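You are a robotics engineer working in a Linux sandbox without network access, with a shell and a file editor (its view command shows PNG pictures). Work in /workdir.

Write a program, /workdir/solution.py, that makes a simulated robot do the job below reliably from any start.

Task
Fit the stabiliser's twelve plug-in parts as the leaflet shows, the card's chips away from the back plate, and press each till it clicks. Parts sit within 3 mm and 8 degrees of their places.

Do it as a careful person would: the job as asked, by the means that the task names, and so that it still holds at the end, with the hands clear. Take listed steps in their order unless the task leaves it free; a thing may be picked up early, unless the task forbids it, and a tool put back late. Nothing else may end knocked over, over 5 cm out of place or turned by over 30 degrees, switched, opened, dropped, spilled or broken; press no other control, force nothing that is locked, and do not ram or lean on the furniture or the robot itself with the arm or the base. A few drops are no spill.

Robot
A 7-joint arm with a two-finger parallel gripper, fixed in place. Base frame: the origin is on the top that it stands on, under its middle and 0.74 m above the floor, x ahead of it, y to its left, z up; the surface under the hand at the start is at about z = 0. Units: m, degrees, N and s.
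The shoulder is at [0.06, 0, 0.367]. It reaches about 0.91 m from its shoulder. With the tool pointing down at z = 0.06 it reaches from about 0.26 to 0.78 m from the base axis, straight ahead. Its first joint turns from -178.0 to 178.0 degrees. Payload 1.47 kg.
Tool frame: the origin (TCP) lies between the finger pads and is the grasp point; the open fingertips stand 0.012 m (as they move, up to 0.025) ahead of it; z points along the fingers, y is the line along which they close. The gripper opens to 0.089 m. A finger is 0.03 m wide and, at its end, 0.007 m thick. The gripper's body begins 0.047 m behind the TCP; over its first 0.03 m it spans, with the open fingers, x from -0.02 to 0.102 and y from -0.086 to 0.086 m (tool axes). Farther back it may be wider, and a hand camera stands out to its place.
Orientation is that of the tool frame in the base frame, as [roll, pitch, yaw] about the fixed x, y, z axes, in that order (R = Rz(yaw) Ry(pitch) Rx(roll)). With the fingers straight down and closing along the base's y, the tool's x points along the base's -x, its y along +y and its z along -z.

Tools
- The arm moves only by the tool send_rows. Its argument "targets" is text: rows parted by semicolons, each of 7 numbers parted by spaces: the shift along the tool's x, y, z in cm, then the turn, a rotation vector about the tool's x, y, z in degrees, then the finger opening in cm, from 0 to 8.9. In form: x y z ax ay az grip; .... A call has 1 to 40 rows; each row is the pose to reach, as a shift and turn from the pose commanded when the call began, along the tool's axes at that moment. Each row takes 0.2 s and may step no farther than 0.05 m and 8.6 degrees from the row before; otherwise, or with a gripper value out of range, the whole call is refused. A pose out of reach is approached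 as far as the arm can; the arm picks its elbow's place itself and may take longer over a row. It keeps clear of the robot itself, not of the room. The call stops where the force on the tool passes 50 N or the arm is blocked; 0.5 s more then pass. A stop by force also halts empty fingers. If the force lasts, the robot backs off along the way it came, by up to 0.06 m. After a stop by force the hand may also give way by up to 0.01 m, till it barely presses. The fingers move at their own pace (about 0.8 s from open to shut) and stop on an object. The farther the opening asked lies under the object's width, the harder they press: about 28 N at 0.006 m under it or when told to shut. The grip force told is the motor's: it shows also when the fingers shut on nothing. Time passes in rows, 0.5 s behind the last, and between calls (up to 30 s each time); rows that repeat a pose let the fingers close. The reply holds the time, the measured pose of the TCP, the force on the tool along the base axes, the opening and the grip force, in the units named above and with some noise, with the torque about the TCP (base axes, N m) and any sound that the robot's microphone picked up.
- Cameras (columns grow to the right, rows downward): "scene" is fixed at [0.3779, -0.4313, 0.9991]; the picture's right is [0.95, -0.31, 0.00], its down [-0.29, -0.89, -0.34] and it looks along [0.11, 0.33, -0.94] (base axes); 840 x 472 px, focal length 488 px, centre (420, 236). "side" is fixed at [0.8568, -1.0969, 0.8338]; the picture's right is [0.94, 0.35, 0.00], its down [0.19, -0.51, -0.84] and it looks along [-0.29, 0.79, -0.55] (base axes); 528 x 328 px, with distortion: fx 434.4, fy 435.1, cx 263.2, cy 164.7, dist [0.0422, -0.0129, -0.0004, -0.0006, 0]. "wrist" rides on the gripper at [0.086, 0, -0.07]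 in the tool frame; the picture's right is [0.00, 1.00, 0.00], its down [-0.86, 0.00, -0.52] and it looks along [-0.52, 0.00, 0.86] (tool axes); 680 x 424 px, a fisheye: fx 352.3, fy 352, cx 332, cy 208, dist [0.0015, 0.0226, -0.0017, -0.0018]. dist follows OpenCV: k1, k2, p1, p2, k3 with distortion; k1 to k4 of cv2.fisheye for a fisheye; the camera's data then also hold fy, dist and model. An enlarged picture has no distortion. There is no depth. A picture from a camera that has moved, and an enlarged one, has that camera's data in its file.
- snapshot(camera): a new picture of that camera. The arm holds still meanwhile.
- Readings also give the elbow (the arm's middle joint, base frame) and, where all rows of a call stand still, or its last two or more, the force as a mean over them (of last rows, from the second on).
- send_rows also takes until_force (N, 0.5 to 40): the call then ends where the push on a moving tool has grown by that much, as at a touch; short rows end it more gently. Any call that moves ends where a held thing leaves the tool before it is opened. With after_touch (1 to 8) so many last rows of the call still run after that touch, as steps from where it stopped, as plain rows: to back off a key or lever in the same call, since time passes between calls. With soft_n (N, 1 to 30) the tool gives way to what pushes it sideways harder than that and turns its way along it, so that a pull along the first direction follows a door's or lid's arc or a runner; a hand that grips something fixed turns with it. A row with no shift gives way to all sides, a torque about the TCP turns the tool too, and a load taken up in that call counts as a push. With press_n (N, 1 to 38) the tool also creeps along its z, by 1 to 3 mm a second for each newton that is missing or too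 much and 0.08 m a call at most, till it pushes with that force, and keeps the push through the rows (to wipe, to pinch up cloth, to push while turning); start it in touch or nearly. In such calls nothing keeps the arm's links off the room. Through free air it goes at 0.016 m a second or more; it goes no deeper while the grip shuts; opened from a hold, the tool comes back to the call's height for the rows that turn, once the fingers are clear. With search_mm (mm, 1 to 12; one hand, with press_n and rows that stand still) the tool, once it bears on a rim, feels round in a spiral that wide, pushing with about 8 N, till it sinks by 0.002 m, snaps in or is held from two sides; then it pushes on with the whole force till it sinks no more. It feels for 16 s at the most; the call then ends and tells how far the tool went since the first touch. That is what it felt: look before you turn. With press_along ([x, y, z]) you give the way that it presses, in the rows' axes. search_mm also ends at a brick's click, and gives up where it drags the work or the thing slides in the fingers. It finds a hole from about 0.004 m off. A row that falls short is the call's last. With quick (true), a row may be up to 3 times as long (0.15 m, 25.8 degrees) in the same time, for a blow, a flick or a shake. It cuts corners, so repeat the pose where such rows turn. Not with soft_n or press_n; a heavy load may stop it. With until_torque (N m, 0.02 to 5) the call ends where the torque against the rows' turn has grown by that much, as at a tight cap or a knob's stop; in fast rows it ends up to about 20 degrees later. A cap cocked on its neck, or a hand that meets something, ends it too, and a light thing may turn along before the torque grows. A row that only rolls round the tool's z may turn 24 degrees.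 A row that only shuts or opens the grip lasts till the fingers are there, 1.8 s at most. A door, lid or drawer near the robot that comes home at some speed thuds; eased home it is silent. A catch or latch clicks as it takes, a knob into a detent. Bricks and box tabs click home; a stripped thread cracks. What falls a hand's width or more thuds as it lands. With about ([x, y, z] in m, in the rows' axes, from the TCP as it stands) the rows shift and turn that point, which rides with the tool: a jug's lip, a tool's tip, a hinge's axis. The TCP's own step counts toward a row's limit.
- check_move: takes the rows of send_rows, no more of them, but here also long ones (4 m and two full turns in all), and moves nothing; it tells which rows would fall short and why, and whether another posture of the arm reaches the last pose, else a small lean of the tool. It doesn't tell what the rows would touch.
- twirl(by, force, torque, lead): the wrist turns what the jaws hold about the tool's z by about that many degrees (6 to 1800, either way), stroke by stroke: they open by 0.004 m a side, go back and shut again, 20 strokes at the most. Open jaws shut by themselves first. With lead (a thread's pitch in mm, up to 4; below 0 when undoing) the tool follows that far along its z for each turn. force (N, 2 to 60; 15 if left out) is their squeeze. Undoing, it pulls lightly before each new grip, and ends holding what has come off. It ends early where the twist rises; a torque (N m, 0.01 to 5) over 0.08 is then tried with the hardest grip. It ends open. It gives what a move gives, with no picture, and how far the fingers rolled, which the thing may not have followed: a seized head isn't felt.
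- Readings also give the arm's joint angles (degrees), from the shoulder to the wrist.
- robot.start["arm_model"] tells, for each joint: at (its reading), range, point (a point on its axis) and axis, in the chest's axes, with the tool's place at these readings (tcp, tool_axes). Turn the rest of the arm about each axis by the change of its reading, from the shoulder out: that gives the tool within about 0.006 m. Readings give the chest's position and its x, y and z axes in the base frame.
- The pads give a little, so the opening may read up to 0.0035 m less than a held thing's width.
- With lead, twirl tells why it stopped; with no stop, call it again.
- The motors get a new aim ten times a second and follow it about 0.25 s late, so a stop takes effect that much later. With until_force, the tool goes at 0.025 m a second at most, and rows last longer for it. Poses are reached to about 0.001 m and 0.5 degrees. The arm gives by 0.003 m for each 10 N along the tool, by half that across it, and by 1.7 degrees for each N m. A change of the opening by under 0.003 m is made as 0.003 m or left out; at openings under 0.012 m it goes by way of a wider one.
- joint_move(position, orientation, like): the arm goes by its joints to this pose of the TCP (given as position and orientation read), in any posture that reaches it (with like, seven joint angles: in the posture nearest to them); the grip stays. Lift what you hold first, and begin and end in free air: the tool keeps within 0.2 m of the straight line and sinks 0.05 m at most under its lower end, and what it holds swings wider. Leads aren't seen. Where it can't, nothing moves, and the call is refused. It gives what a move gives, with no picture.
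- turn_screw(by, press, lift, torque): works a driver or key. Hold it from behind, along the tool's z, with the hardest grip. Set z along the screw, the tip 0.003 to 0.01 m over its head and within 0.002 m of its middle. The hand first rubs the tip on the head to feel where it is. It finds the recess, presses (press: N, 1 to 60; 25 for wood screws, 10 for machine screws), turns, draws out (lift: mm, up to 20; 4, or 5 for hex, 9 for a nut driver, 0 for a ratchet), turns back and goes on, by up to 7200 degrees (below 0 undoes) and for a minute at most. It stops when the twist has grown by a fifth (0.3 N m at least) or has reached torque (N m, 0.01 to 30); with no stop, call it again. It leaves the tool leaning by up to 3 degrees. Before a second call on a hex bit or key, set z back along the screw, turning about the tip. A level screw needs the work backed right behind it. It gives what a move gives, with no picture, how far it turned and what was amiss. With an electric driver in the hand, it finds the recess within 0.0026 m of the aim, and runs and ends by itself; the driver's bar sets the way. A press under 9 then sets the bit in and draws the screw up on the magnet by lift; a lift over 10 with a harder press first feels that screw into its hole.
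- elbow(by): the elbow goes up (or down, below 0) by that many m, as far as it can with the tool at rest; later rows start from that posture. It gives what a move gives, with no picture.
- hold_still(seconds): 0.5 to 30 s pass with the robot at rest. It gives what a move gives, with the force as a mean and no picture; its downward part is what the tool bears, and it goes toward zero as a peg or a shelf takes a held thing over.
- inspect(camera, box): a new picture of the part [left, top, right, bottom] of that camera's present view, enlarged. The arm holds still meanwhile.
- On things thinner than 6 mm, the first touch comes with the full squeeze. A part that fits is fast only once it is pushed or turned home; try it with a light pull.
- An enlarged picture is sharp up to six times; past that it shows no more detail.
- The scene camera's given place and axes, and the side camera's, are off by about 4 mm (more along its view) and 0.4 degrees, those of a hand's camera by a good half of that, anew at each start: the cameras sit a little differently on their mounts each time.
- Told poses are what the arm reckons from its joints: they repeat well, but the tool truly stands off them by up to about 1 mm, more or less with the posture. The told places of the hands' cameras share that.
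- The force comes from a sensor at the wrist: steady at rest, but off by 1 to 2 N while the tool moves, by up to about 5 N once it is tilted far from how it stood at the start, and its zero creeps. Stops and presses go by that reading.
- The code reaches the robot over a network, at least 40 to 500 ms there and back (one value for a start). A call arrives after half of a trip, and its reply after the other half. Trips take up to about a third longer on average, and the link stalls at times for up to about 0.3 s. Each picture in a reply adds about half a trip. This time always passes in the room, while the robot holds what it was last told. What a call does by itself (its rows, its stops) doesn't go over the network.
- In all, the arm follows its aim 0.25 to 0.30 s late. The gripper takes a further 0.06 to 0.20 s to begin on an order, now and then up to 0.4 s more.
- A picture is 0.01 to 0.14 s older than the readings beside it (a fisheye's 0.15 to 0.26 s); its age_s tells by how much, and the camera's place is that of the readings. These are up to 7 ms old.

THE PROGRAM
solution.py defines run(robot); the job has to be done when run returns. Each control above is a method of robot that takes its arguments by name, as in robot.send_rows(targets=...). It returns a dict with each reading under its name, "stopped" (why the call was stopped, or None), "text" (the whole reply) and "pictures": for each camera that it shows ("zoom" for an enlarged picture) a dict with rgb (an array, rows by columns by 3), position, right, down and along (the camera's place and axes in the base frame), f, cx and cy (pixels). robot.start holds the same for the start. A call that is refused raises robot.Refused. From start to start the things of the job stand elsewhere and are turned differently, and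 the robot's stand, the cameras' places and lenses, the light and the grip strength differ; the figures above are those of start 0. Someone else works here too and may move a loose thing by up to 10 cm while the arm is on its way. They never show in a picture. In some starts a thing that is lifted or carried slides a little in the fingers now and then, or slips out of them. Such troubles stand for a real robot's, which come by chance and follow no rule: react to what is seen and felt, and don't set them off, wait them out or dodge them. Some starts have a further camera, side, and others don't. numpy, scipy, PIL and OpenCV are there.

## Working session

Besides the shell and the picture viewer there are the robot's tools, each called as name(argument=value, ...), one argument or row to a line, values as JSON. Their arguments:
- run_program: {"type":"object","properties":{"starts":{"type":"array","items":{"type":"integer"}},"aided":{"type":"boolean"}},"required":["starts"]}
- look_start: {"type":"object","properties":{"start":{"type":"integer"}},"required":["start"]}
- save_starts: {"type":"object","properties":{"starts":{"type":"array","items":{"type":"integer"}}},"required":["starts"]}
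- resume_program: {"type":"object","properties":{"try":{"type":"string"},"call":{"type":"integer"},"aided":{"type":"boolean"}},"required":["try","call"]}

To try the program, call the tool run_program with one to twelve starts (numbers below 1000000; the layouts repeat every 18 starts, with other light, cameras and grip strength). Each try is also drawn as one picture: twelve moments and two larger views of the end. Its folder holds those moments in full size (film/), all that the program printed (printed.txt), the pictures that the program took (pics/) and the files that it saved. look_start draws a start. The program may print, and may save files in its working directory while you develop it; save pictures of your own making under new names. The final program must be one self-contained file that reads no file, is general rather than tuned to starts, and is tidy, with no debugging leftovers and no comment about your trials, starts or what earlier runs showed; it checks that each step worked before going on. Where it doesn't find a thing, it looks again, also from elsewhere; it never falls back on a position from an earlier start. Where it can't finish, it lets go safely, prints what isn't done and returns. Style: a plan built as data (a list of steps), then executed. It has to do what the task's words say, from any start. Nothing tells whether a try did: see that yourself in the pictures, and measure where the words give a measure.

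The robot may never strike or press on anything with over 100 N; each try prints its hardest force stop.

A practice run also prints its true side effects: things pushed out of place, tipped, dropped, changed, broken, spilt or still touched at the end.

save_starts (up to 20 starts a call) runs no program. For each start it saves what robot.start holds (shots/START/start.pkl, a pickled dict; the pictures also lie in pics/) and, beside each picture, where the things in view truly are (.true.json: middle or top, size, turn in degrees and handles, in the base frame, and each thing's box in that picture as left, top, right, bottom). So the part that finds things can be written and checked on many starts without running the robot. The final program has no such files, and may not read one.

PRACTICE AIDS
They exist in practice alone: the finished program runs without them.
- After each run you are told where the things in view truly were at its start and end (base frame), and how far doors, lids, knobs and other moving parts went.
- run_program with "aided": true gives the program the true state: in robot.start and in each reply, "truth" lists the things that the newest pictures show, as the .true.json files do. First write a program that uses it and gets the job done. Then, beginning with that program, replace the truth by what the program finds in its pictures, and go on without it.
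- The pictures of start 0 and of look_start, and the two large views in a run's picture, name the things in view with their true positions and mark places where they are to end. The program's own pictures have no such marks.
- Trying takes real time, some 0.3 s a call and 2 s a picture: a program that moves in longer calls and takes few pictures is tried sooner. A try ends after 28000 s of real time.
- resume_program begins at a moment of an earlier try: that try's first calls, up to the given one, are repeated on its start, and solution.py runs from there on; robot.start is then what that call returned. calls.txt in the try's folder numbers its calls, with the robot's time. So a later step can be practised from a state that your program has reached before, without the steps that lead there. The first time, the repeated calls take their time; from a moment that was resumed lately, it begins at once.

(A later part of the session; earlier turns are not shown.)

```bash
cd /workdir && cat src/40_edges.py src/45_search.py src/50_room.py
```

```text
# --------------------------------------------------------------------------- fitting models to edges


def tint(rgb):
    """Warmth and greenness, which stay the same in light and shade."""
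    r, g, b = np.moveaxis(np.log(np.asarray(rgb, np.float32) + 4), -1, 0)
    return np.stack([(r - b) / 2 ** .5, (2 * g - r - b) / 6 ** .5], -1)


def likeness(tints, colour):
    """From 0 to 1, how much the tints look like the named colour."""
    hue, spread, weakest, strongest = COLOURS[colour]
    strength = np.linalg.norm(tints, axis=-1)
    off = np.maximum(weakest - strength, 0) / (0.2 * weakest + 0.01)
    off = off ** 2 + (np.maximum(strength - strongest, 0) / (0.2 * strongest + 0.01)) ** 2
    if spread:
        off = off + (wrap(heading(tints) - hue) / spread) ** 2
    return np.exp(-off / 2)


@dataclass
class Edges:
    """Points on a body's edges as one view shows them, and what was found across each."""
    view: View
    points: np.ndarray          # in the body's frame
    pixels: np.ndarray
    normals: np.ndarray         # in the picture, pointing out of the body
    colours: np.ndarray         # on the inner side
    kinds: np.ndarray           # OUTLINE, CREASE or MARK
    scale: float = 1.0
    offsets: np.ndarray = None  # the places searched along the normals
    strength: np.ndarray = None


OUTLINE, CREASE, MARK = range(3)


def visible_edges(view, body, T, others=(), spacing=1.0):
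    eye = apply(inv(T), view.eye)
    facing = (body.flanks * (eye - body.edges[:, :1])).sum(-1) > 0
    sharp = (body.flanks[:, 0] * body.flanks[:, 1]).sum(-1) < 0.85
    lines = body.edges[(facing[:, 0] != facing[:, 1]) | (facing.all(1) & sharp)]
    plain = len(lines)
    lines = np.vstack([lines, np.reshape(body.marks, (-1, 2, 3))])
    lengths = np.linalg.norm(lines[:, 1] - lines[:, 0], axis=1)
    ends = np.cumsum(lengths)
    along = np.arange(spacing / 2, ends[-1], spacing)
    line = np.searchsorted(ends, along)
    direction = unit(lines[line, 1] - lines[line, 0])
    points = lines[line, 1] - direction * (ends[line] - along)[:, None]
    world = apply(T, points)
    pixels = view.project(world)
    tangent = view.project(apply(T, points + direction)) - pixels
    keep = view.shows(pixels, 4) & (view.scale(world) > 0) & (np.linalg.norm(tangent, axis=1) > 0.3 * view.scale(world))
    points, world, pixels, is_mark = points[keep], world[keep], pixels[keep], line[keep] >= plain
    normals = unit(tangent[keep]) @ [[0, 1], [-1, 0]]
    sides = cast(view, np.vstack([pixels - normals * .6, pixels + normals * .6]), [(body, T), *others])
    depth, colour, normal = (np.stack(np.split(a, 2), 1) for a in sides)
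    distance = np.linalg.norm(world - view.eye, axis=1)
    gap = np.minimum(depth - distance[:, None], 1e4)
    inner = np.abs(gap).argmin(1)
    rows = np.arange(len(points))
    slack = 0.3 + 3 / view.scale(world)
    keep = (np.abs(gap[rows, inner]) < slack) & (gap.min(1) > -slack)
    differs = colour[:, 0] != colour[:, 1]
    folds = (normal[:, 0] * normal[:, 1]).sum(1) < 0.85
    keep &= differs | folds | is_mark
    kinds = np.where(is_mark, MARK, np.where(differs, OUTLINE, CREASE))
    normals = normals * (1 - 2 * inner)[:, None]
    return Edges(view, points[keep], pixels[keep], normals[keep], colour[rows, inner][keep], kinds[keep])


def search_edges(edges, reach):
    """Fill in how much each place across the edges, up to `reach` pixels off, looks like one."""
    stride = max(1.0, reach / 24)
    count = int(reach / stride) + 4
    across = np.arange(-count, count + 1) * stride
    tangents = edges.normals @ [[0, 1], [-1, 0]]
    profile = 0
    for slide in (-2, -1, 0, 1, 2):
        at = (edges.pixels + tangents * slide * stride)[:, None] + edges.normals[:, None] * across[:, None]
        at = at.astype(np.float32)
        profile = profile + cv2.remap(edges.view.rgb, at[..., 0], at[..., 1], cv2.INTER_LINEAR,
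                                      borderMode=cv2.BORDER_REPLICATE) / 5
    slope = gaussian_filter1d(profile, 0.9, axis=1, order=1)
    slope /= gaussian_filter1d(profile, 2.5, axis=1) + 12
    bright = slope.mean(-1)
    step = np.sqrt(bright ** 2 + 3 * ((slope - bright[..., None]) ** 2).sum(-1))
    strength = np.minimum(step / 0.04, 1) * (1 + step)
    tints = tint(profile)
    for colour in set(edges.colours[edges.kinds == OUTLINE]):
        rows = (edges.colours == colour) & (edges.kinds == OUTLINE)
        inside = np.roll(likeness(tints[rows], colour), 3, 1)
        outside = np.roll(likeness(tints[rows], colour), -3, 1)
        strength[rows] *= 0.3 + 0.7 * inside * (1 - 0.7 * outside)
    before, after = np.roll(step, 1, 1), np.roll(step, -1, 1)
    peak = (step >= before) & (step > after)
    fine = (after - before) / (2 * np.maximum(2 * step - before - after, 1e-9))
    edges.offsets = (across + np.clip(fine, -.5, .5) * stride)[:, 3:-3]
    edges.strength = np.where(peak, strength, 0)[:, 3:-3]
    return edges


def match(edges, pixels, sigma):
    """For edge points now at `pixels`: the way to the likeliest edge along the normal, and its merit."""
    misses = edges.offsets - ((pixels - edges.pixels) * edges.normals).sum(1)[:, None]
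    merit = edges.strength * np.exp(-(misses / sigma) ** 2 / 2)
    best = merit.argmax(1)
    rows = np.arange(len(best))
    return misses[rows, best], merit[rows, best]


def adjust(sets, project, spreads, reach, start=None):
    """Parameters (with the given prior spreads) that bring the edge sets onto what was found.

    project(x, i) gives the pixels of set i; reach is the search range in mm.
    """
    x = np.zeros(len(spreads)) if start is None else start.copy()
    scales = [e.scale for e in sets]
    base = [project(x, i) for i in range(len(sets))]
    slopes = [np.stack([((project(x + dx, i) - base[i]) * e.normals).sum(1) * 10
                        for dx in np.eye(len(x)) / 10], 1) for i, e in enumerate(sets)]
    for share in (.7, .5, .35, .25, .18, .13, .1, .1):
        H, g = np.diag(1 / np.square(spreads)), -x / np.square(spreads)
        for i, e in enumerate(sets):
            sigma = max(reach * share * scales[i], 1.2)
            miss, merit = match(e, project(x, i), sigma)
            weight = merit * np.where(e.kinds == OUTLINE, 1, 0.3) / (sigma ** 2 + miss ** 2)
            H += slopes[i].T * weight @ slopes[i]
            g += slopes[i].T @ (weight * miss)
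        x += np.linalg.solve(H, g)
    return x


def read_edges(view, body, T, others, reach, spacing=1.0):
    edges = visible_edges(view, body, T, others(view), spacing)
    if len(edges.points) < 6:
        return None
    edges.scale = np.median(view.scale(apply(T, edges.points)))
    return search_edges(edges, reach * edges.scale + 1)


def agreement(sets, T, kind=OUTLINE):
    """From 0 to 1, the share of the body's edges that the pictures bear out."""
    merits = [match(e, e.view.project(apply(T, e.points)), max(0.25 * e.scale, 1.2))[1][e.kinds == kind]
              for e in sets]
    merits = np.minimum(np.concatenate(merits + [[]]) / 0.7, 1)
    return merits.sum() / (len(merits) + 3)


def fit(views, body, T, others, freedom, spreads, reaches=(3, 1)):
    """The pose of a body that suits the views, and how well it does.

    freedom(T, x) is the pose that the parameters x make of T.
    """
    first, x, sets = T, np.zeros(len(spreads)), []
    for reach in reaches:
        spacing = max(1.0, body.radius / 25)
        sets = [e for e in (read_edges(v, body, T, others, reach, spacing) for v in views) if e]
        if not sets:
            return T, 0.0, sets
        x = adjust(sets, lambda x, i: sets[i].view.project(apply(freedom(first, x), sets[i].points)),
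                   spreads, reach, x)
        T = freedom(first, x)
    return T, agreement(sets, T), sets


def about(body):
    """Freedom to shift along the base axes and to turn about the body's middle."""
    def freedom(T, x):
        middle = apply(T, body.middle)
        return shift(*middle) @ twist(x) @ shift(*-middle) @ T
    return freedom


# --------------------------------------------------------------------------- finding the chassis

PLAN_TINTS = {"green": (-0.15, 0.5), "mat": (0, 0.14), "wood": (0.4, 0.05), "": (0.4, 0.05),
              "yellow": (0.7, 0.4), "brass": (0.5, 0.2)}


def sample(image, pixels):
    pixels = np.asarray(pixels, np.float32)
    return cv2.remap(image, pixels[..., 0], pixels[..., 1], cv2.INTER_LINEAR, borderMode=cv2.BORDER_REPLICATE)


def level_grid(x, y, z, cell):
    x, y = np.meshgrid(np.arange(*x, cell), np.arange(*y, cell))
    return np.stack([x, y, np.full(x.shape, z)], -1)


def smoothed(view, point, size):
    """The picture, blurred by `size` mm at the point's distance."""
    return cv2.GaussianBlur(view.rgb, (0, 0), max(size * view.scale(point), 0.3))


def match_chassis(view, guess, extent, yaws, cell):
    """The chassis pose within `extent` of a guess whose plan best matches the picture's colours."""
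    x, y = (-370, 370), (-200, 200)
    if view.tool is not None:
        x, y = (-140, 140), (-115, 40)
    grid = level_grid(x, y, 20, cell)
    above = View(None, shift(z=5000) @ DOWN, 1000, np.zeros(2))
    colours = cast(above, above.project(grid).reshape(-1, 2), [(body, np.eye(4)) for body in SCENERY])[1]
    plan = np.array([PLAN_TINTS.get(c, (0, 0)) for c in colours], np.float32).reshape(*grid.shape[:2], 2)
    tints = tint(smoothed(view, guess[:3, 3], cell / 2))
    grid = level_grid(np.add(x, (-extent, extent)), np.add(y, (-extent, extent)), 20, cell)
    found = []
    for yaw in yaws:
        pixels = view.project(apply(guess @ turn(Z, yaw), grid))
        seen = np.where(view.shows(pixels)[..., None], sample(tints, pixels), tints.mean((0, 1)))
        scores = cv2.matchTemplate(seen + np.float32(1e-2) * np.sin(grid[..., :2], dtype=np.float32),
                                   plan, cv2.TM_CCOEFF_NORMED)
        _, best, _, place = cv2.minMaxLoc(scores)
        found.append((best, guess @ turn(Z, yaw) @ shift(*(np.multiply(place, cell) - extent))))
    return max(found, key=lambda pair: pair[0])


def colour_gains(views, things):
    """Gains for red, green and blue that give the mat its proper colour."""
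    found = []
    for view in views:
        height, width = view.rgb.shape[:2]
        pixels = level_grid((4, width - 4), (4, height - 4), 0, 9)[..., :2].reshape(-1, 2)
        on_mat = pixels[cast(view, pixels, things(view))[1] == "mat"].astype(int)
        found.append(cv2.blur(view.rgb, (5, 5))[on_mat[:, 1], on_mat[:, 0]])
    logs = np.log(np.vstack(found) + 4.0)
    gains = np.exp(MAT_COLOUR - np.median(logs - logs[:, 1:2], axis=0))
    return gains / gains.min()


def fit_mount(views, chassis, told_mount):
    """The chassis pose and the wrist camera's error that together suit views of the circuit board."""
    stray = [0.3, 0.3, 0.3, 0.05, 0.05, 0.05]      # of each view on its own
    spreads = np.r_[10, 10, 0.3, 0.05, 0.05, 2, [2.5] * 3, [0.35] * 3, stray * len(views)]
    matches = [match_chassis(view, chassis, 12, (-1, 0, 1), 1.5)[1] for view in views]
    x = np.concatenate([np.zeros(12)] + [untwist(inv(chassis) @ T) for T in matches])

    def board(x, i):
        return chassis @ twist(x[:6]) @ twist(x[12 + 6 * i:18 + 6 * i])

    def seen(x, i):
        return replace(views[i], pose=views[i].tool @ told_mount @ twist(x[6:12]))

    for reach in (5, 3.5, 2, 1):
        sets = [read_edges(seen(x, i), CIRCUIT_BOARD, board(x, i), lambda view: [(FRAME, chassis)], reach, 1.5)
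                for i in range(len(views))]
        x = adjust(sets, lambda x, i: seen(x, i).project(apply(board(x, i), sets[i].points)), spreads, reach, x)
    fits = [agreement([replace(e, view=seen(x, i))], board(x, i)) for i, e in enumerate(sets)]
    return chassis @ twist(x[:6]), twist(x[6:12]), min(fits)


# --------------------------------------------------------------------------- finding a part

UPS = {"upright": Z, "upside down": -Z, "right": X, "left": -X, "front": -Y, "back": Y}
RESTS = {"upright": np.eye(4), "upside down": turn(X, 180), "right": turn(Y, -90), "left": turn(Y, 90),
         "front": turn(X, -90), "back": turn(X, 90)}


def evidence(view, pixels, colour, things, point):
    """From -1 to 1, how much each pixel speaks for an unknown thing of that colour near the point."""
    flat = pixels.reshape(-1, 2)
    distance, known = (a.reshape(pixels.shape[:2]) for a in cast(view, flat, things)[:2])
    speaks = 2 * likeness(sample(view.rgb, pixels), colour, view.light) - 1
    speaks = np.where(np.isin(known, LOOK_ALIKES[colour]), np.minimum(speaks, 0), speaks)
    hidden = distance < np.linalg.norm(point - view.eye, axis=-1) - 18
    return np.where(hidden | ~view.shows(pixels), 0, speaks).astype(np.float32)

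# --------------------------------------------------------------------------- clearance


def cloud(body, spacing):
    """Points that cover the faces and edges of a body."""
    lines = [np.linspace(a, b, int(np.linalg.norm(b - a) / spacing) + 2) for a, b in body.edges]
    points = np.vstack([*lines, body.surface(spacing * 1.5)[0]])
    return points[np.unique(np.round(points / spacing * 1.5), axis=0, return_index=True)[1]]


@functools.lru_cache(None)
def gripper_clouds(narrow, wide):
    """The gripper's pads, finely, and the rest of it, coarsely."""
    pads, links = fingers(narrow, wide)
    return cloud(pads, 2.5), np.vstack([cloud(links, 10), cloud(HAND, 12)])


def place_all(poses, points):
    return points.astype(np.float32) @ poses[:, :3, :3].transpose(0, 2, 1).astype(np.float32) \
        + poses[:, None, :3, 3].astype(np.float32)


class Room:
    """The height of whatever stands at each square millimetre around the chassis."""
    CORNER, SIZE = np.array([-700, -500]), np.array([1400, 950])

    def __init__(self, chassis, things, heights=None):
        self.chassis, self.widened = chassis, {}
        self.heights = np.zeros(self.SIZE, np.float32) if heights is None else heights.copy()
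        for body, T in things:
            for solid in body.solids:
                self.draw(solid.moved(shift(*-self.CORNER) @ inv(chassis) @ T))

    def plus(self, things):
        return Room(self.chassis, things, self.heights)

    def draw(self, solid):
        low = np.clip(np.floor(solid.points[:, :2].min(0)), 0, self.SIZE - 1).astype(int)
        high = np.clip(np.ceil(solid.points[:, :2].max(0)), 0, self.SIZE - 1).astype(int) + 1
        x, y = np.mgrid[low[0]:high[0], low[1]:high[1]]
        inside = np.zeros(x.shape, np.uint8)
        corners = np.round(solid.points[:, 1::-1] - low[::-1]).astype(np.int32)
        cv2.fillConvexPoly(inside, cv2.convexHull(corners), 1)
        top = np.full(x.shape, solid.points[:, 2].max())
        for a, b, c, d in solid.planes[solid.planes[:, 2] > 0.3]:
            top = np.minimum(top, -(a * x + b * y + d) / c)
        self.heights[x, y] = np.maximum(self.heights[x, y], top * inside)

    def headroom(self, points, margin):
        """Height of points over all that lies within `margin` of them sideways."""
        if margin not in self.widened:
            disc = cv2.getStructuringElement(cv2.MORPH_ELLIPSE if 1 < margin < 8 else cv2.MORPH_RECT,
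                                             (2 * margin + 1,) * 2)
            self.widened[margin] = cv2.dilate(self.heights, disc)
        back = inv(self.chassis).astype(np.float32)
        local = points @ back[:3, :3].T + back[:3, 3]
        cell = np.clip(np.rint(local[..., :2]).astype(np.int32) - self.CORNER, 0, self.SIZE - 1)
        return local[..., 2] - self.widened[margin][cell[..., 0], cell[..., 1]]

    def gap(self, tools, openings, margin=1, stride=1):
        """How far the gripper could sink from each pose, keeping `margin` from things beside it."""
        pads, rest = (points[::stride] for points in gripper_clouds(*map(round, openings)))
        gaps = [np.minimum(self.headroom(place_all(some, pads), margin).min(1),
                           self.headroom(place_all(some, rest), margin + 7).min(1) - 3)
                for some in np.array_split(tools, len(tools) // 500 + 1)]
        return np.concatenate(gaps)

    def arm_gap(self, arm, joints):
        return self.headroom(arm.balls(joints), ARM_RADIUS).min(1) - ARM_RADIUS
```

```bash
cd /workdir && cat src/60_hand.py src/65_bench.py src/70_eyes.py dev/devtools.py dev/e3.py dev/lib.py dev/data.py dev/t6.py dev/t7.py
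```

```text
# --------------------------------------------------------------------------- driving the robot


class Trouble(Exception):
    """A step did not go as it should; it may be tried again."""


def in_rows(way, pace=25.0):
    """Evenly spaced poses along a way, at most `pace` mm and 6.5 degrees apart."""
    legs = [untwist(inv(A) @ B) for A, B in zip(way, way[1:])]
    lengths = [max(np.linalg.norm(v[:3]) / pace, np.linalg.norm(v[3:]) / 6.5, 1e-6) for v in legs]
    marks = np.cumsum([0] + lengths)
    stops = np.interp(np.linspace(0, marks[-1], int(marks[-1]) + 2)[1:-1], marks, range(len(way)))
    return [way[int(s)] @ twist(legs[int(s)] * (s % 1)) for s in stops] + [way[-1]]


class Hand:
    """The robot's controls in base-frame poses, with the latest readings."""

    def __init__(self, robot):
        self.robot, start = robot, robot.start
        self.arm = Arm(start)
        self.lenses = start["pictures"]
        self.note(start)
        self.told_mount = inv(self.pose) @ camera_pose(self.lenses["wrist"])
        self.camera_error = {name: np.eye(4) for name in self.lenses}
        self.aim, self.grip = self.pose, self.opening

    @property
    def mount(self):
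        return self.told_mount @ self.camera_error["wrist"]

    def note(self, reply):
        spin = Rotation.from_euler("xyz", reply["orientation"], degrees=True)
        self.pose = pose(spin.as_matrix(), np.array(reply["position"]) * 1000)
        self.joints = np.array(reply["joint angles"])
        self.force = np.array(reply["wrist_force"])
        self.opening, self.squeeze = reply["width"] * 1000, reply["grip_force"]
        self.stopped, self.text = reply["stopped"], reply["text"]
        return reply

    def send(self, poses, grip=None, **options):
        """One call of rows through the given poses."""
        self.grip = self.grip if grip is None else float(np.clip(grip, 0, 89))
        steps = [untwist(inv(self.aim) @ T) * [.1, .1, .1, 1, 1, 1] for T in poses]
        rows = ";".join(" ".join(f"{v:.4f}" for v in (*step, self.grip / 10)) for step in steps)
        self.note(self.robot.send_rows(targets=rows, **options))
        distance, angle = apart(poses[-1], self.pose)
        loaded = self.stopped or "press_n" in options or distance > 2 or angle > 1.5
        self.aim = self.pose if loaded else poses[-1] @ twist(0.2 * untwist(inv(poses[-1]) @ self.pose))

    def through(self, rows, grip=None, **options):
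        """Rows, in as few calls as they allow; True if nothing stopped them."""
        while rows:
            near = itertools.takewhile(lambda T: apart(self.aim, T)[1] < 120, rows[:40])
            count = max(len(list(near)), 1)
            self.send(rows[:count], grip, **options)
            if self.stopped:
                return False
            rows = rows[count:]
            if rows and apart(self.aim, rows[0])[0] > 45:
                rows = in_rows([self.aim, rows[0]]) + rows[1:]
        return True

    def line(self, target, grip=None, pace=25.0, **options):
        return self.through(in_rows([self.aim, target], pace), grip, **options)

    def travel(self, target, room, grip=None, load=None):
        """Go to the target by the lowest way that clears the room; load: points that ride along."""
        joints, strain = self.arm.solve(target[None])
        if not np.isfinite(strain[0]):
            raise Trouble("the arm does not reach there")
        q = np.linspace(self.joints, joints[0], int(np.abs(joints[0] - self.joints).max() / 1.5) + 2)
        path = self.arm.forward(q)[0]
        path[0], path[-1] = self.aim, target
        openings = sorted((self.opening, self.opening if grip is None else grip))
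        gap = np.minimum(room.gap(path, openings, 12), room.arm_gap(self.arm, q))
        if load is not None:
            gap = np.minimum(gap, room.headroom(place_all(path, load), 12).min(1))
        if apart(self.aim, target)[0] > 120:    # something may have been put down unseen
            lowest = place_all(path, gripper_clouds(*map(round, openings))[0] if load is None else load)
            gap = np.minimum(gap, lowest[..., 2].min(1) - (55 if load is None else 28))
        if gap.min() < -300:
            raise Trouble("there is no free way there")
        along = np.cumsum([0] + [max(d, 2 * a) for d, a in map(apart, path[:-1], path[1:])])
        beyond = np.maximum(np.abs(along[:, None] - along) - 15, 0)
        path[:, 2, 3] = np.maximum(path[:, 2, 3], np.where(
            gap < 14, path[:, 2, 3] + 14 - gap - 0.6 * beyond, -np.inf).max(1))
        pace = 40 if load is None else 25
        if apart(self.aim, path[0])[0] > 1:
            self.line(path[0])
        rows = in_rows([self.aim, *path[1:]], pace)
        if apart(path[-1], target)[0] > 1:
            rows += [path[-1]] + in_rows([path[-1], target], 15)
        if self.stopped or not self.through(rows + [target], grip):
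            raise Trouble(f"the arm was stopped on its way: {self.stopped}")

    def fingers(self, opening):
        self.send([self.aim] * 2, opening)

    def straighten(self):
        """Bring the elbow back up, where the rows have let it stray. The hand must be in free air."""
        joints, strain = self.arm.solve(self.aim[None])
        if np.isfinite(strain[0]) and np.abs(joints[0] - self.joints).max() > 20:
            angles = Rotation.from_matrix(self.aim[:3, :3]).as_euler("xyz", degrees=True)
            with contextlib.suppress(self.robot.Refused):
                self.note(self.robot.joint_move(position=(self.aim[:3, 3] / 1000).tolist(),
                                                orientation=angles.tolist(), like=joints[0].tolist()))

    def settle(self):
        self.note(self.robot.hold_still(seconds=0.5))

    def look(self, points, camera="wrist"):
        """An enlarged picture that holds the given points, or None if they are out of view."""
        lens, error = self.lenses[camera], self.camera_error[camera]
        place = self.pose @ self.mount if camera == "wrist" else camera_pose(lens) @ error
        size = np.array(lens["rgb"].shape[1::-1])
        pixels = raw_pixels(lens, place, points)
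        middle = (pixels.min(0) + pixels.max(0)) / 2
        half = np.maximum(np.ptp(pixels, axis=0) / 2, 40)
        low, high = np.maximum(middle - half, 0), np.minimum(middle + half, size)
        if (high - low).min() < 20:
            return None
        box = [int(v) for v in (*low, *high)]
        picture = self.robot.inspect(camera=camera, box=box)["pictures"]["zoom"]
        told = camera_pose(picture)
        view = View(picture["rgb"], told @ error, picture["f"], np.array([picture["cx"], picture["cy"]]))
        if camera == "wrist":
            view.tool, view.opening = told @ inv(self.told_mount), self.opening
        return view


# --------------------------------------------------------------------------- what stands where


def ball(point, radius):
    return np.asarray(point) + radius * np.vstack([np.eye(3), -np.eye(3)])


class Bench:
    """The chassis and the parts, as far as they are known."""

    def __init__(self, parts):
        self.parts = parts
        self.chassis = self.bare_room = None

    def set_chassis(self, chassis):
        self.chassis = chassis
        self.bare_room = Room(chassis, self.scenery() + [(WALL, chassis), (STAND, np.eye(4))])

    def at(self, x, y, z):
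        return apply(self.chassis, (x, y, z))

    def scenery(self):
        return [(body, self.chassis) for body in SCENERY]

    def placed_parts(self, without):
        return [(p.body, p.pose) for p in self.parts if p.pose is not None and p is not without]

    def room(self, without=None):
        return self.bare_room.plus(self.placed_parts(without))

    def in_sight(self, view, without=None):
        """All that a view may show: (body, pose) pairs."""
        things = self.scenery() + self.placed_parts(without)
        if view.tool is not None:
            things += [(body, view.tool) for body in fingers(*[round(view.opening)] * 2)]
        return things

# --------------------------------------------------------------------------- looking


class Eyes:
    """Takes the pictures, and keeps the bench up to date from them."""

    def __init__(self, hand, bench):
        self.hand, self.bench = hand, bench

    def stands(self, point, distance, yaws, leans):
        """Tool poses from which the wrist camera sees the point just above the fingers."""
        spot = apply(self.hand.mount, distance * unit(np.array([0, -0.2, 1])))
        return np.array([shift(*point) @ turn(Z, yaw) @ turn(Y, -lean) @ DOWN @ shift(*-spot)
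                         for yaw, lean in zip(yaws, leans)])

    def effort(self, tools, room):
        """How awkward the poses are to take from here (inf: impossible)."""
        joints, strain = self.hand.arm.solve(tools)
        gap = np.minimum(room.gap(tools, (89, 89), 12), room.arm_gap(self.hand.arm, joints))
        gap = np.minimum(gap, place_all(tools, gripper_clouds(89, 89)[0])[..., 2].min(1) - 50)
        return np.where(gap > 20, strain + np.abs(joints - self.hand.joints).max(1) / 150, np.inf)

    def stand(self, tool, room):
        self.hand.travel(tool, room, grip=89)
        self.hand.straighten()
        self.hand.settle()

    def close_up(self, point, radius, earlier=(), part=None, distance=175):
        """A wrist picture of the place, from a side that the earlier ones did not take."""
        hand, room = self.hand, self.bench.room()
        yaws, leans = np.array(list(itertools.product(range(0, 360, 30), (-15, 3, 22, 45)))).T
        tools = np.vstack([self.stands(point, d, yaws, leans) for d in (distance, distance + 60)])
        eyes = (tools @ hand.mount)[:, :3, 3]
        cost = self.effort(tools, room) + np.repeat([0, 0.8], len(yaws))
        cost += np.abs(np.degrees(np.arccos(unit(eyes - point)[:, 2])) - 20) / 40
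        for view in earlier:
            cosine = np.clip(unit(eyes - point) @ unit(view.eye - point), -1, 1)
            cost += np.maximum(0, 32 - np.degrees(np.arccos(cosine))) / 8
        lines = eyes[:, None, None] + np.linspace(0.5, 0.95, 30)[:, None, None] * (
            ball(point, 8)[[0, 1, 3, 4]] - eyes[:, None, None])
        cost += 4 * (self.bench.room(part).headroom(lines, 0) < 0).any(1).mean(1)
        if not np.isfinite(cost.min()):
            raise Trouble("the camera cannot get there")
        self.stand(tools[cost.argmin()], room)
        return hand.look(ball(point, radius))

    def park(self):
        """Swing the arm off the board, out of the scene camera's way."""
        way = heading(self.bench.at(0, -600, 0))
        self.stand(turn(Z, way) @ shift(400, 0, 260) @ DOWN, self.bench.room())

    def overview(self):
        """Scene pictures of the job board and the table around it."""
        self.park()
        tiles = [[self.bench.at(x + dx, y + dy, 20) for dx in (-165, 165) for dy in (-150, 150)]
                 for x in (-265, 0, 265) for y in (-195, 40)]
        return [view for view in (self.hand.look(np.array(tile), "scene") for tile in tiles) if view]

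    def board_views(self):
        """Wrist pictures of the circuit board from several sides."""
        hand, room, views = self.hand, self.bench.room(), []
        middle = self.bench.at(0, -30, BOARD_TOP)
        corners = np.array([self.bench.at(x, y, 20) for x in (-135, 135) for y in (-110, 50)])
        for yaw, lean in ((-130, 5), (-65, -15), (0, 45), (0, -10), (65, 25), (130, -5)):
            tools = self.stands(middle, 230, heading(middle) + yaw + np.array([0, 15, -15, 0]), [lean] * 3 + [20])
            cost = self.effort(tools, room) + [0, 0.3, 0.3, 1]
            if np.isfinite(cost.min()):
                self.stand(tools[cost.argmin()], room)
                views.append(hand.look(corners))
        return views

# ---- development only
import pickle, time, traceback
LOG = open('log.txt', 'w')
VIEWS = []
def log(*a): print(*a, file=LOG, flush=True)
np.set_printoptions(suppress=True, precision=2, linewidth=170)
def keep(name, view, **extra):
    if view is not None: VIEWS.append(dict(name=name, **{k: getattr(view, k) for k in ('rgb','pose','f','centre','tool','opening')}, **extra))
    return view
def dump():
    for v in VIEWS:
        if isinstance(v['rgb'], np.ndarray) and v['rgb'].ndim == 3: v['rgb'] = cv2.imencode('.png', v['rgb'])[1].ravel()
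    pickle.dump(VIEWS, open('views.pkl', 'wb'))
def true_frame(T):
    for t in T:
        if t['name'] == 'control card':
            return shift(t['centre'][0]*1000, t['centre'][1]*1000, 0) @ turn(Z, t['yaw']) @ shift(-190, -54, 0)
def cube(P, h): return np.array(P) + h * np.array(list(itertools.product((-1, 1), repeat=3)))
def ball(P, h): return np.array(P) + h * np.r_[np.eye(3), -np.eye(3)]
def aim_pose(h, P, yaw, lean, dist, up=12):
    R = turn(Z, yaw) @ turn(Y, -lean) @ turn(X, 180)
    a = np.radians(up); spot = apply(h.mount, dist * np.array([0, -np.sin(a), np.cos(a)]))
    return shift(*P) @ R @ shift(*-spot)
def hop(h, T, top=150):
    try: return hop1(h, T, top)
    except h.robot.Refused as e:
        log('REFUSED', e, T[:3].ravel(), h.arm.solve(T[None]), h.joints); return False
def hop1(h, T, top=150):
    q, c = h.arm.solve(T[None])
    if not c[0] < 3: return False
    if np.abs(q[0] - h.joints).max() > 20:
        for U in (h.pose, T):
            U = U.copy(); U[2, 3] = max(U[2, 3], top); qq, ok = h.arm.follow(U[None], h.joints if U[0, 3] == h.pose[0, 3] else q[0]); h.swing(qq[0])
    h.swing(q[0]); h.settle()
    return True

def run(robot):
    try: experiment(robot)
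    except Exception: print(traceback.format_exc()[-700:])
    finally: dump()
def experiment(robot):
    h=Hand(robot); T=robot.start['truth']; C=true_frame(T)
    b=Bench(leaflet_parts()); b.set_chassis(C); e=Eyes(h,b)
    tr=h.travel
    def travel(target,room,**k):
        t=time.time();tr(target,room,**k); q=h.arm.solve(target[None])[0][0]
        log('travel',round(time.time()-t,2),'q',h.joints.round(),'dq',(h.joints-q).round(),'err',np.round(apart(h.pose,target),2),h.text.replace('\n','|')[:100] if 'short' in h.text else '')
    h.travel=travel
    for v in e.overview(): keep('scene',v,C=C)
    T=robot.snapshot(camera='scene')['truth']; pickle.dump(T,open('truth.pkl','wb'))
    for v in e.board_views(): keep('board',v)
    keep('leaflet',h.look(np.array([b.at(x,162+.7*z,z) for x in(-210,210) for z in(0,265)]),'scene'))
    P=[t for t in T if 'stabil' not in t['name']]
    P.sort(key=lambda t:heading(apply(inv(C),np.array(t['centre'])*1000)))
    for t in P:
        p=np.array(t['centre'])*1000+np.random.uniform(-2,2,3);vs=[]
        for k in range(2):
            try: vs.append(keep(t['name'],e.close_up(p,max(t['size'])*650+14,vs),truth=t))
            except Trouble as x: log('TROUBLE',t['name'],x);print('TROUBLE',t['name'],x)
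import glob,pickle,sys,time,json,os
sys.path.insert(0,'/workdir/dev')
for _f in sorted(glob.glob('/workdir/src/*.py')): exec(compile(open(_f).read(),_f,'exec'))
from sheet import sheet,last
np.set_printoptions(suppress=True,precision=2,linewidth=170)
def start(s): return pickle.load(open(f'/workdir/shots/{s}/start.pkl','rb'))
def views(run):
    d=glob.glob(f'/workdir/runs/{run:03d}_*')[0] if isinstance(run,int) else run
    out=[]
    for v in pickle.load(open(d+'/views.pkl','rb')):
        V=View(cv2.imdecode(v['rgb'],1),v['pose'],v['f'],v['centre'],v['tool'],v['opening']);V.name=v['name'];V.info=v;out.append(V)
    return out
from lib import *
def data():
    out={}
    for s,(C,V) in pickle.load(open('/workdir/dev/data.pkl','rb')).items():
        L=[]
        for v in V:
            w=View(cv2.imdecode(v['rgb'],1),v['pose'],v['f'],v['centre'],v['tool'],v['opening']);w.name=v['name'];w.truth=v['truth'];L.append(w)
        out[s]=C,L
    return out
from lib import *
import glob
D={}
for d in sorted(glob.glob('runs/00[89]_*')):
    s=int(d.split('start')[1]);V=views(d);S=start(s);Ct=V[0].info['C']
    class R: start=S
    h=Hand(R);t=time.time()
    bv=[v for v in V if v.name=='board'];sv=[v for v in V if v.name=='scene']
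    C=Ct@twist(np.array([9,-7,0,0,0,1.5]))
    sc,C=match_chassis(bv[0],C,24,np.arange(-4,4.1,1),2);e0=untwist(inv(Ct)@C)
    b=Bench([]);b.set_chassis(C)
    gw=colour_gains(bv,b.in_sight);gs=colour_gains(sv,b.in_sight)
    for v in V: v.rgb=np.clip(v.rgb*(gs if v.tool is None else gw),0,255).astype('u1')
    C,E,a=fit_mount(bv,C,h.told_mount);b.set_chassis(C)
    for v in V:
        if v.tool is not None: v.pose=v.pose@E
    LM=Body(CIRCUIT_BOARD.solids+FRAME.solids+JOB_BOARD.solids+[x for n in NESTS for x in n.solids])
    Cs,a2,_=fit(sv,LM,C,lambda v:[(TRANSFORMER,C)],about(LM),[10,10,6,.4,.4,.5],(16,10,5,2.5,1.5))
    for v in V:
        if v.tool is None: v.pose=C@inv(Cs)@v.pose
    print(s,len(bv),'ncc',round(sc,2),e0[[0,1,5]],'agree',round(a,2),'C',untwist(inv(Ct)@C),'E',untwist(E),'scene',round(a2,2),untwist(inv(C)@Cs),round(time.time()-t,1))
    D[s]=C,[dict(name=v.name,rgb=cv2.imencode('.png',v.rgb)[1],pose=v.pose,f=v.f,centre=v.centre,tool=v.tool,opening=v.opening,truth=v.info.get('truth')) for v in V]
pickle.dump(D,open('dev/data.pkl','wb'))
from data import *
from pm import fitdims,draw
D=data()
def jb(p): return Body([block((p['x0'],p['x1']),(p['y0'],p['y1']),(0,10),'wood'),block((p['a0'],p['a1']),(p['b0'],p['b1']),(10,11),'mat')])
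P=dict(x0=-330,x1=330,y0=-162.5,y1=137.5,a0=-328,a1=328,b0=-160.5,b1=135.5)
g=[[[v for v in V if v.tool is not None],C,[(b,C) for b in SCENERY[1:]]] for s,(C,V) in D.items() if s]
P,_=fitdims(jb,P,g,pose_sd=[.01]*6,view_sd=.2,reaches=(3,2,1),spacing=2)
ims=[]
for s in(1,8,9):
    C,V=D[s];LM=Body(CIRCUIT_BOARD.solids+FRAME.solids+JOB_BOARD.solids+[x for n in NESTS for x in n.solids])
    ims+=[draw(v,LM,C,crop=False) for v in V if v.name=='scene'][1::2]
ims+=[[v.rgb for v in V if v.name=='leaflet'][0] for s,(C,V) in D.items()][:0]
sheet(ims,3,'view/a.png',size=(620,560))
sheet([[v.rgb for v in V if v.name=='leaflet'][0] for s,(C,V) in D.items()],4,'view/b.png',size=(500,420))
```

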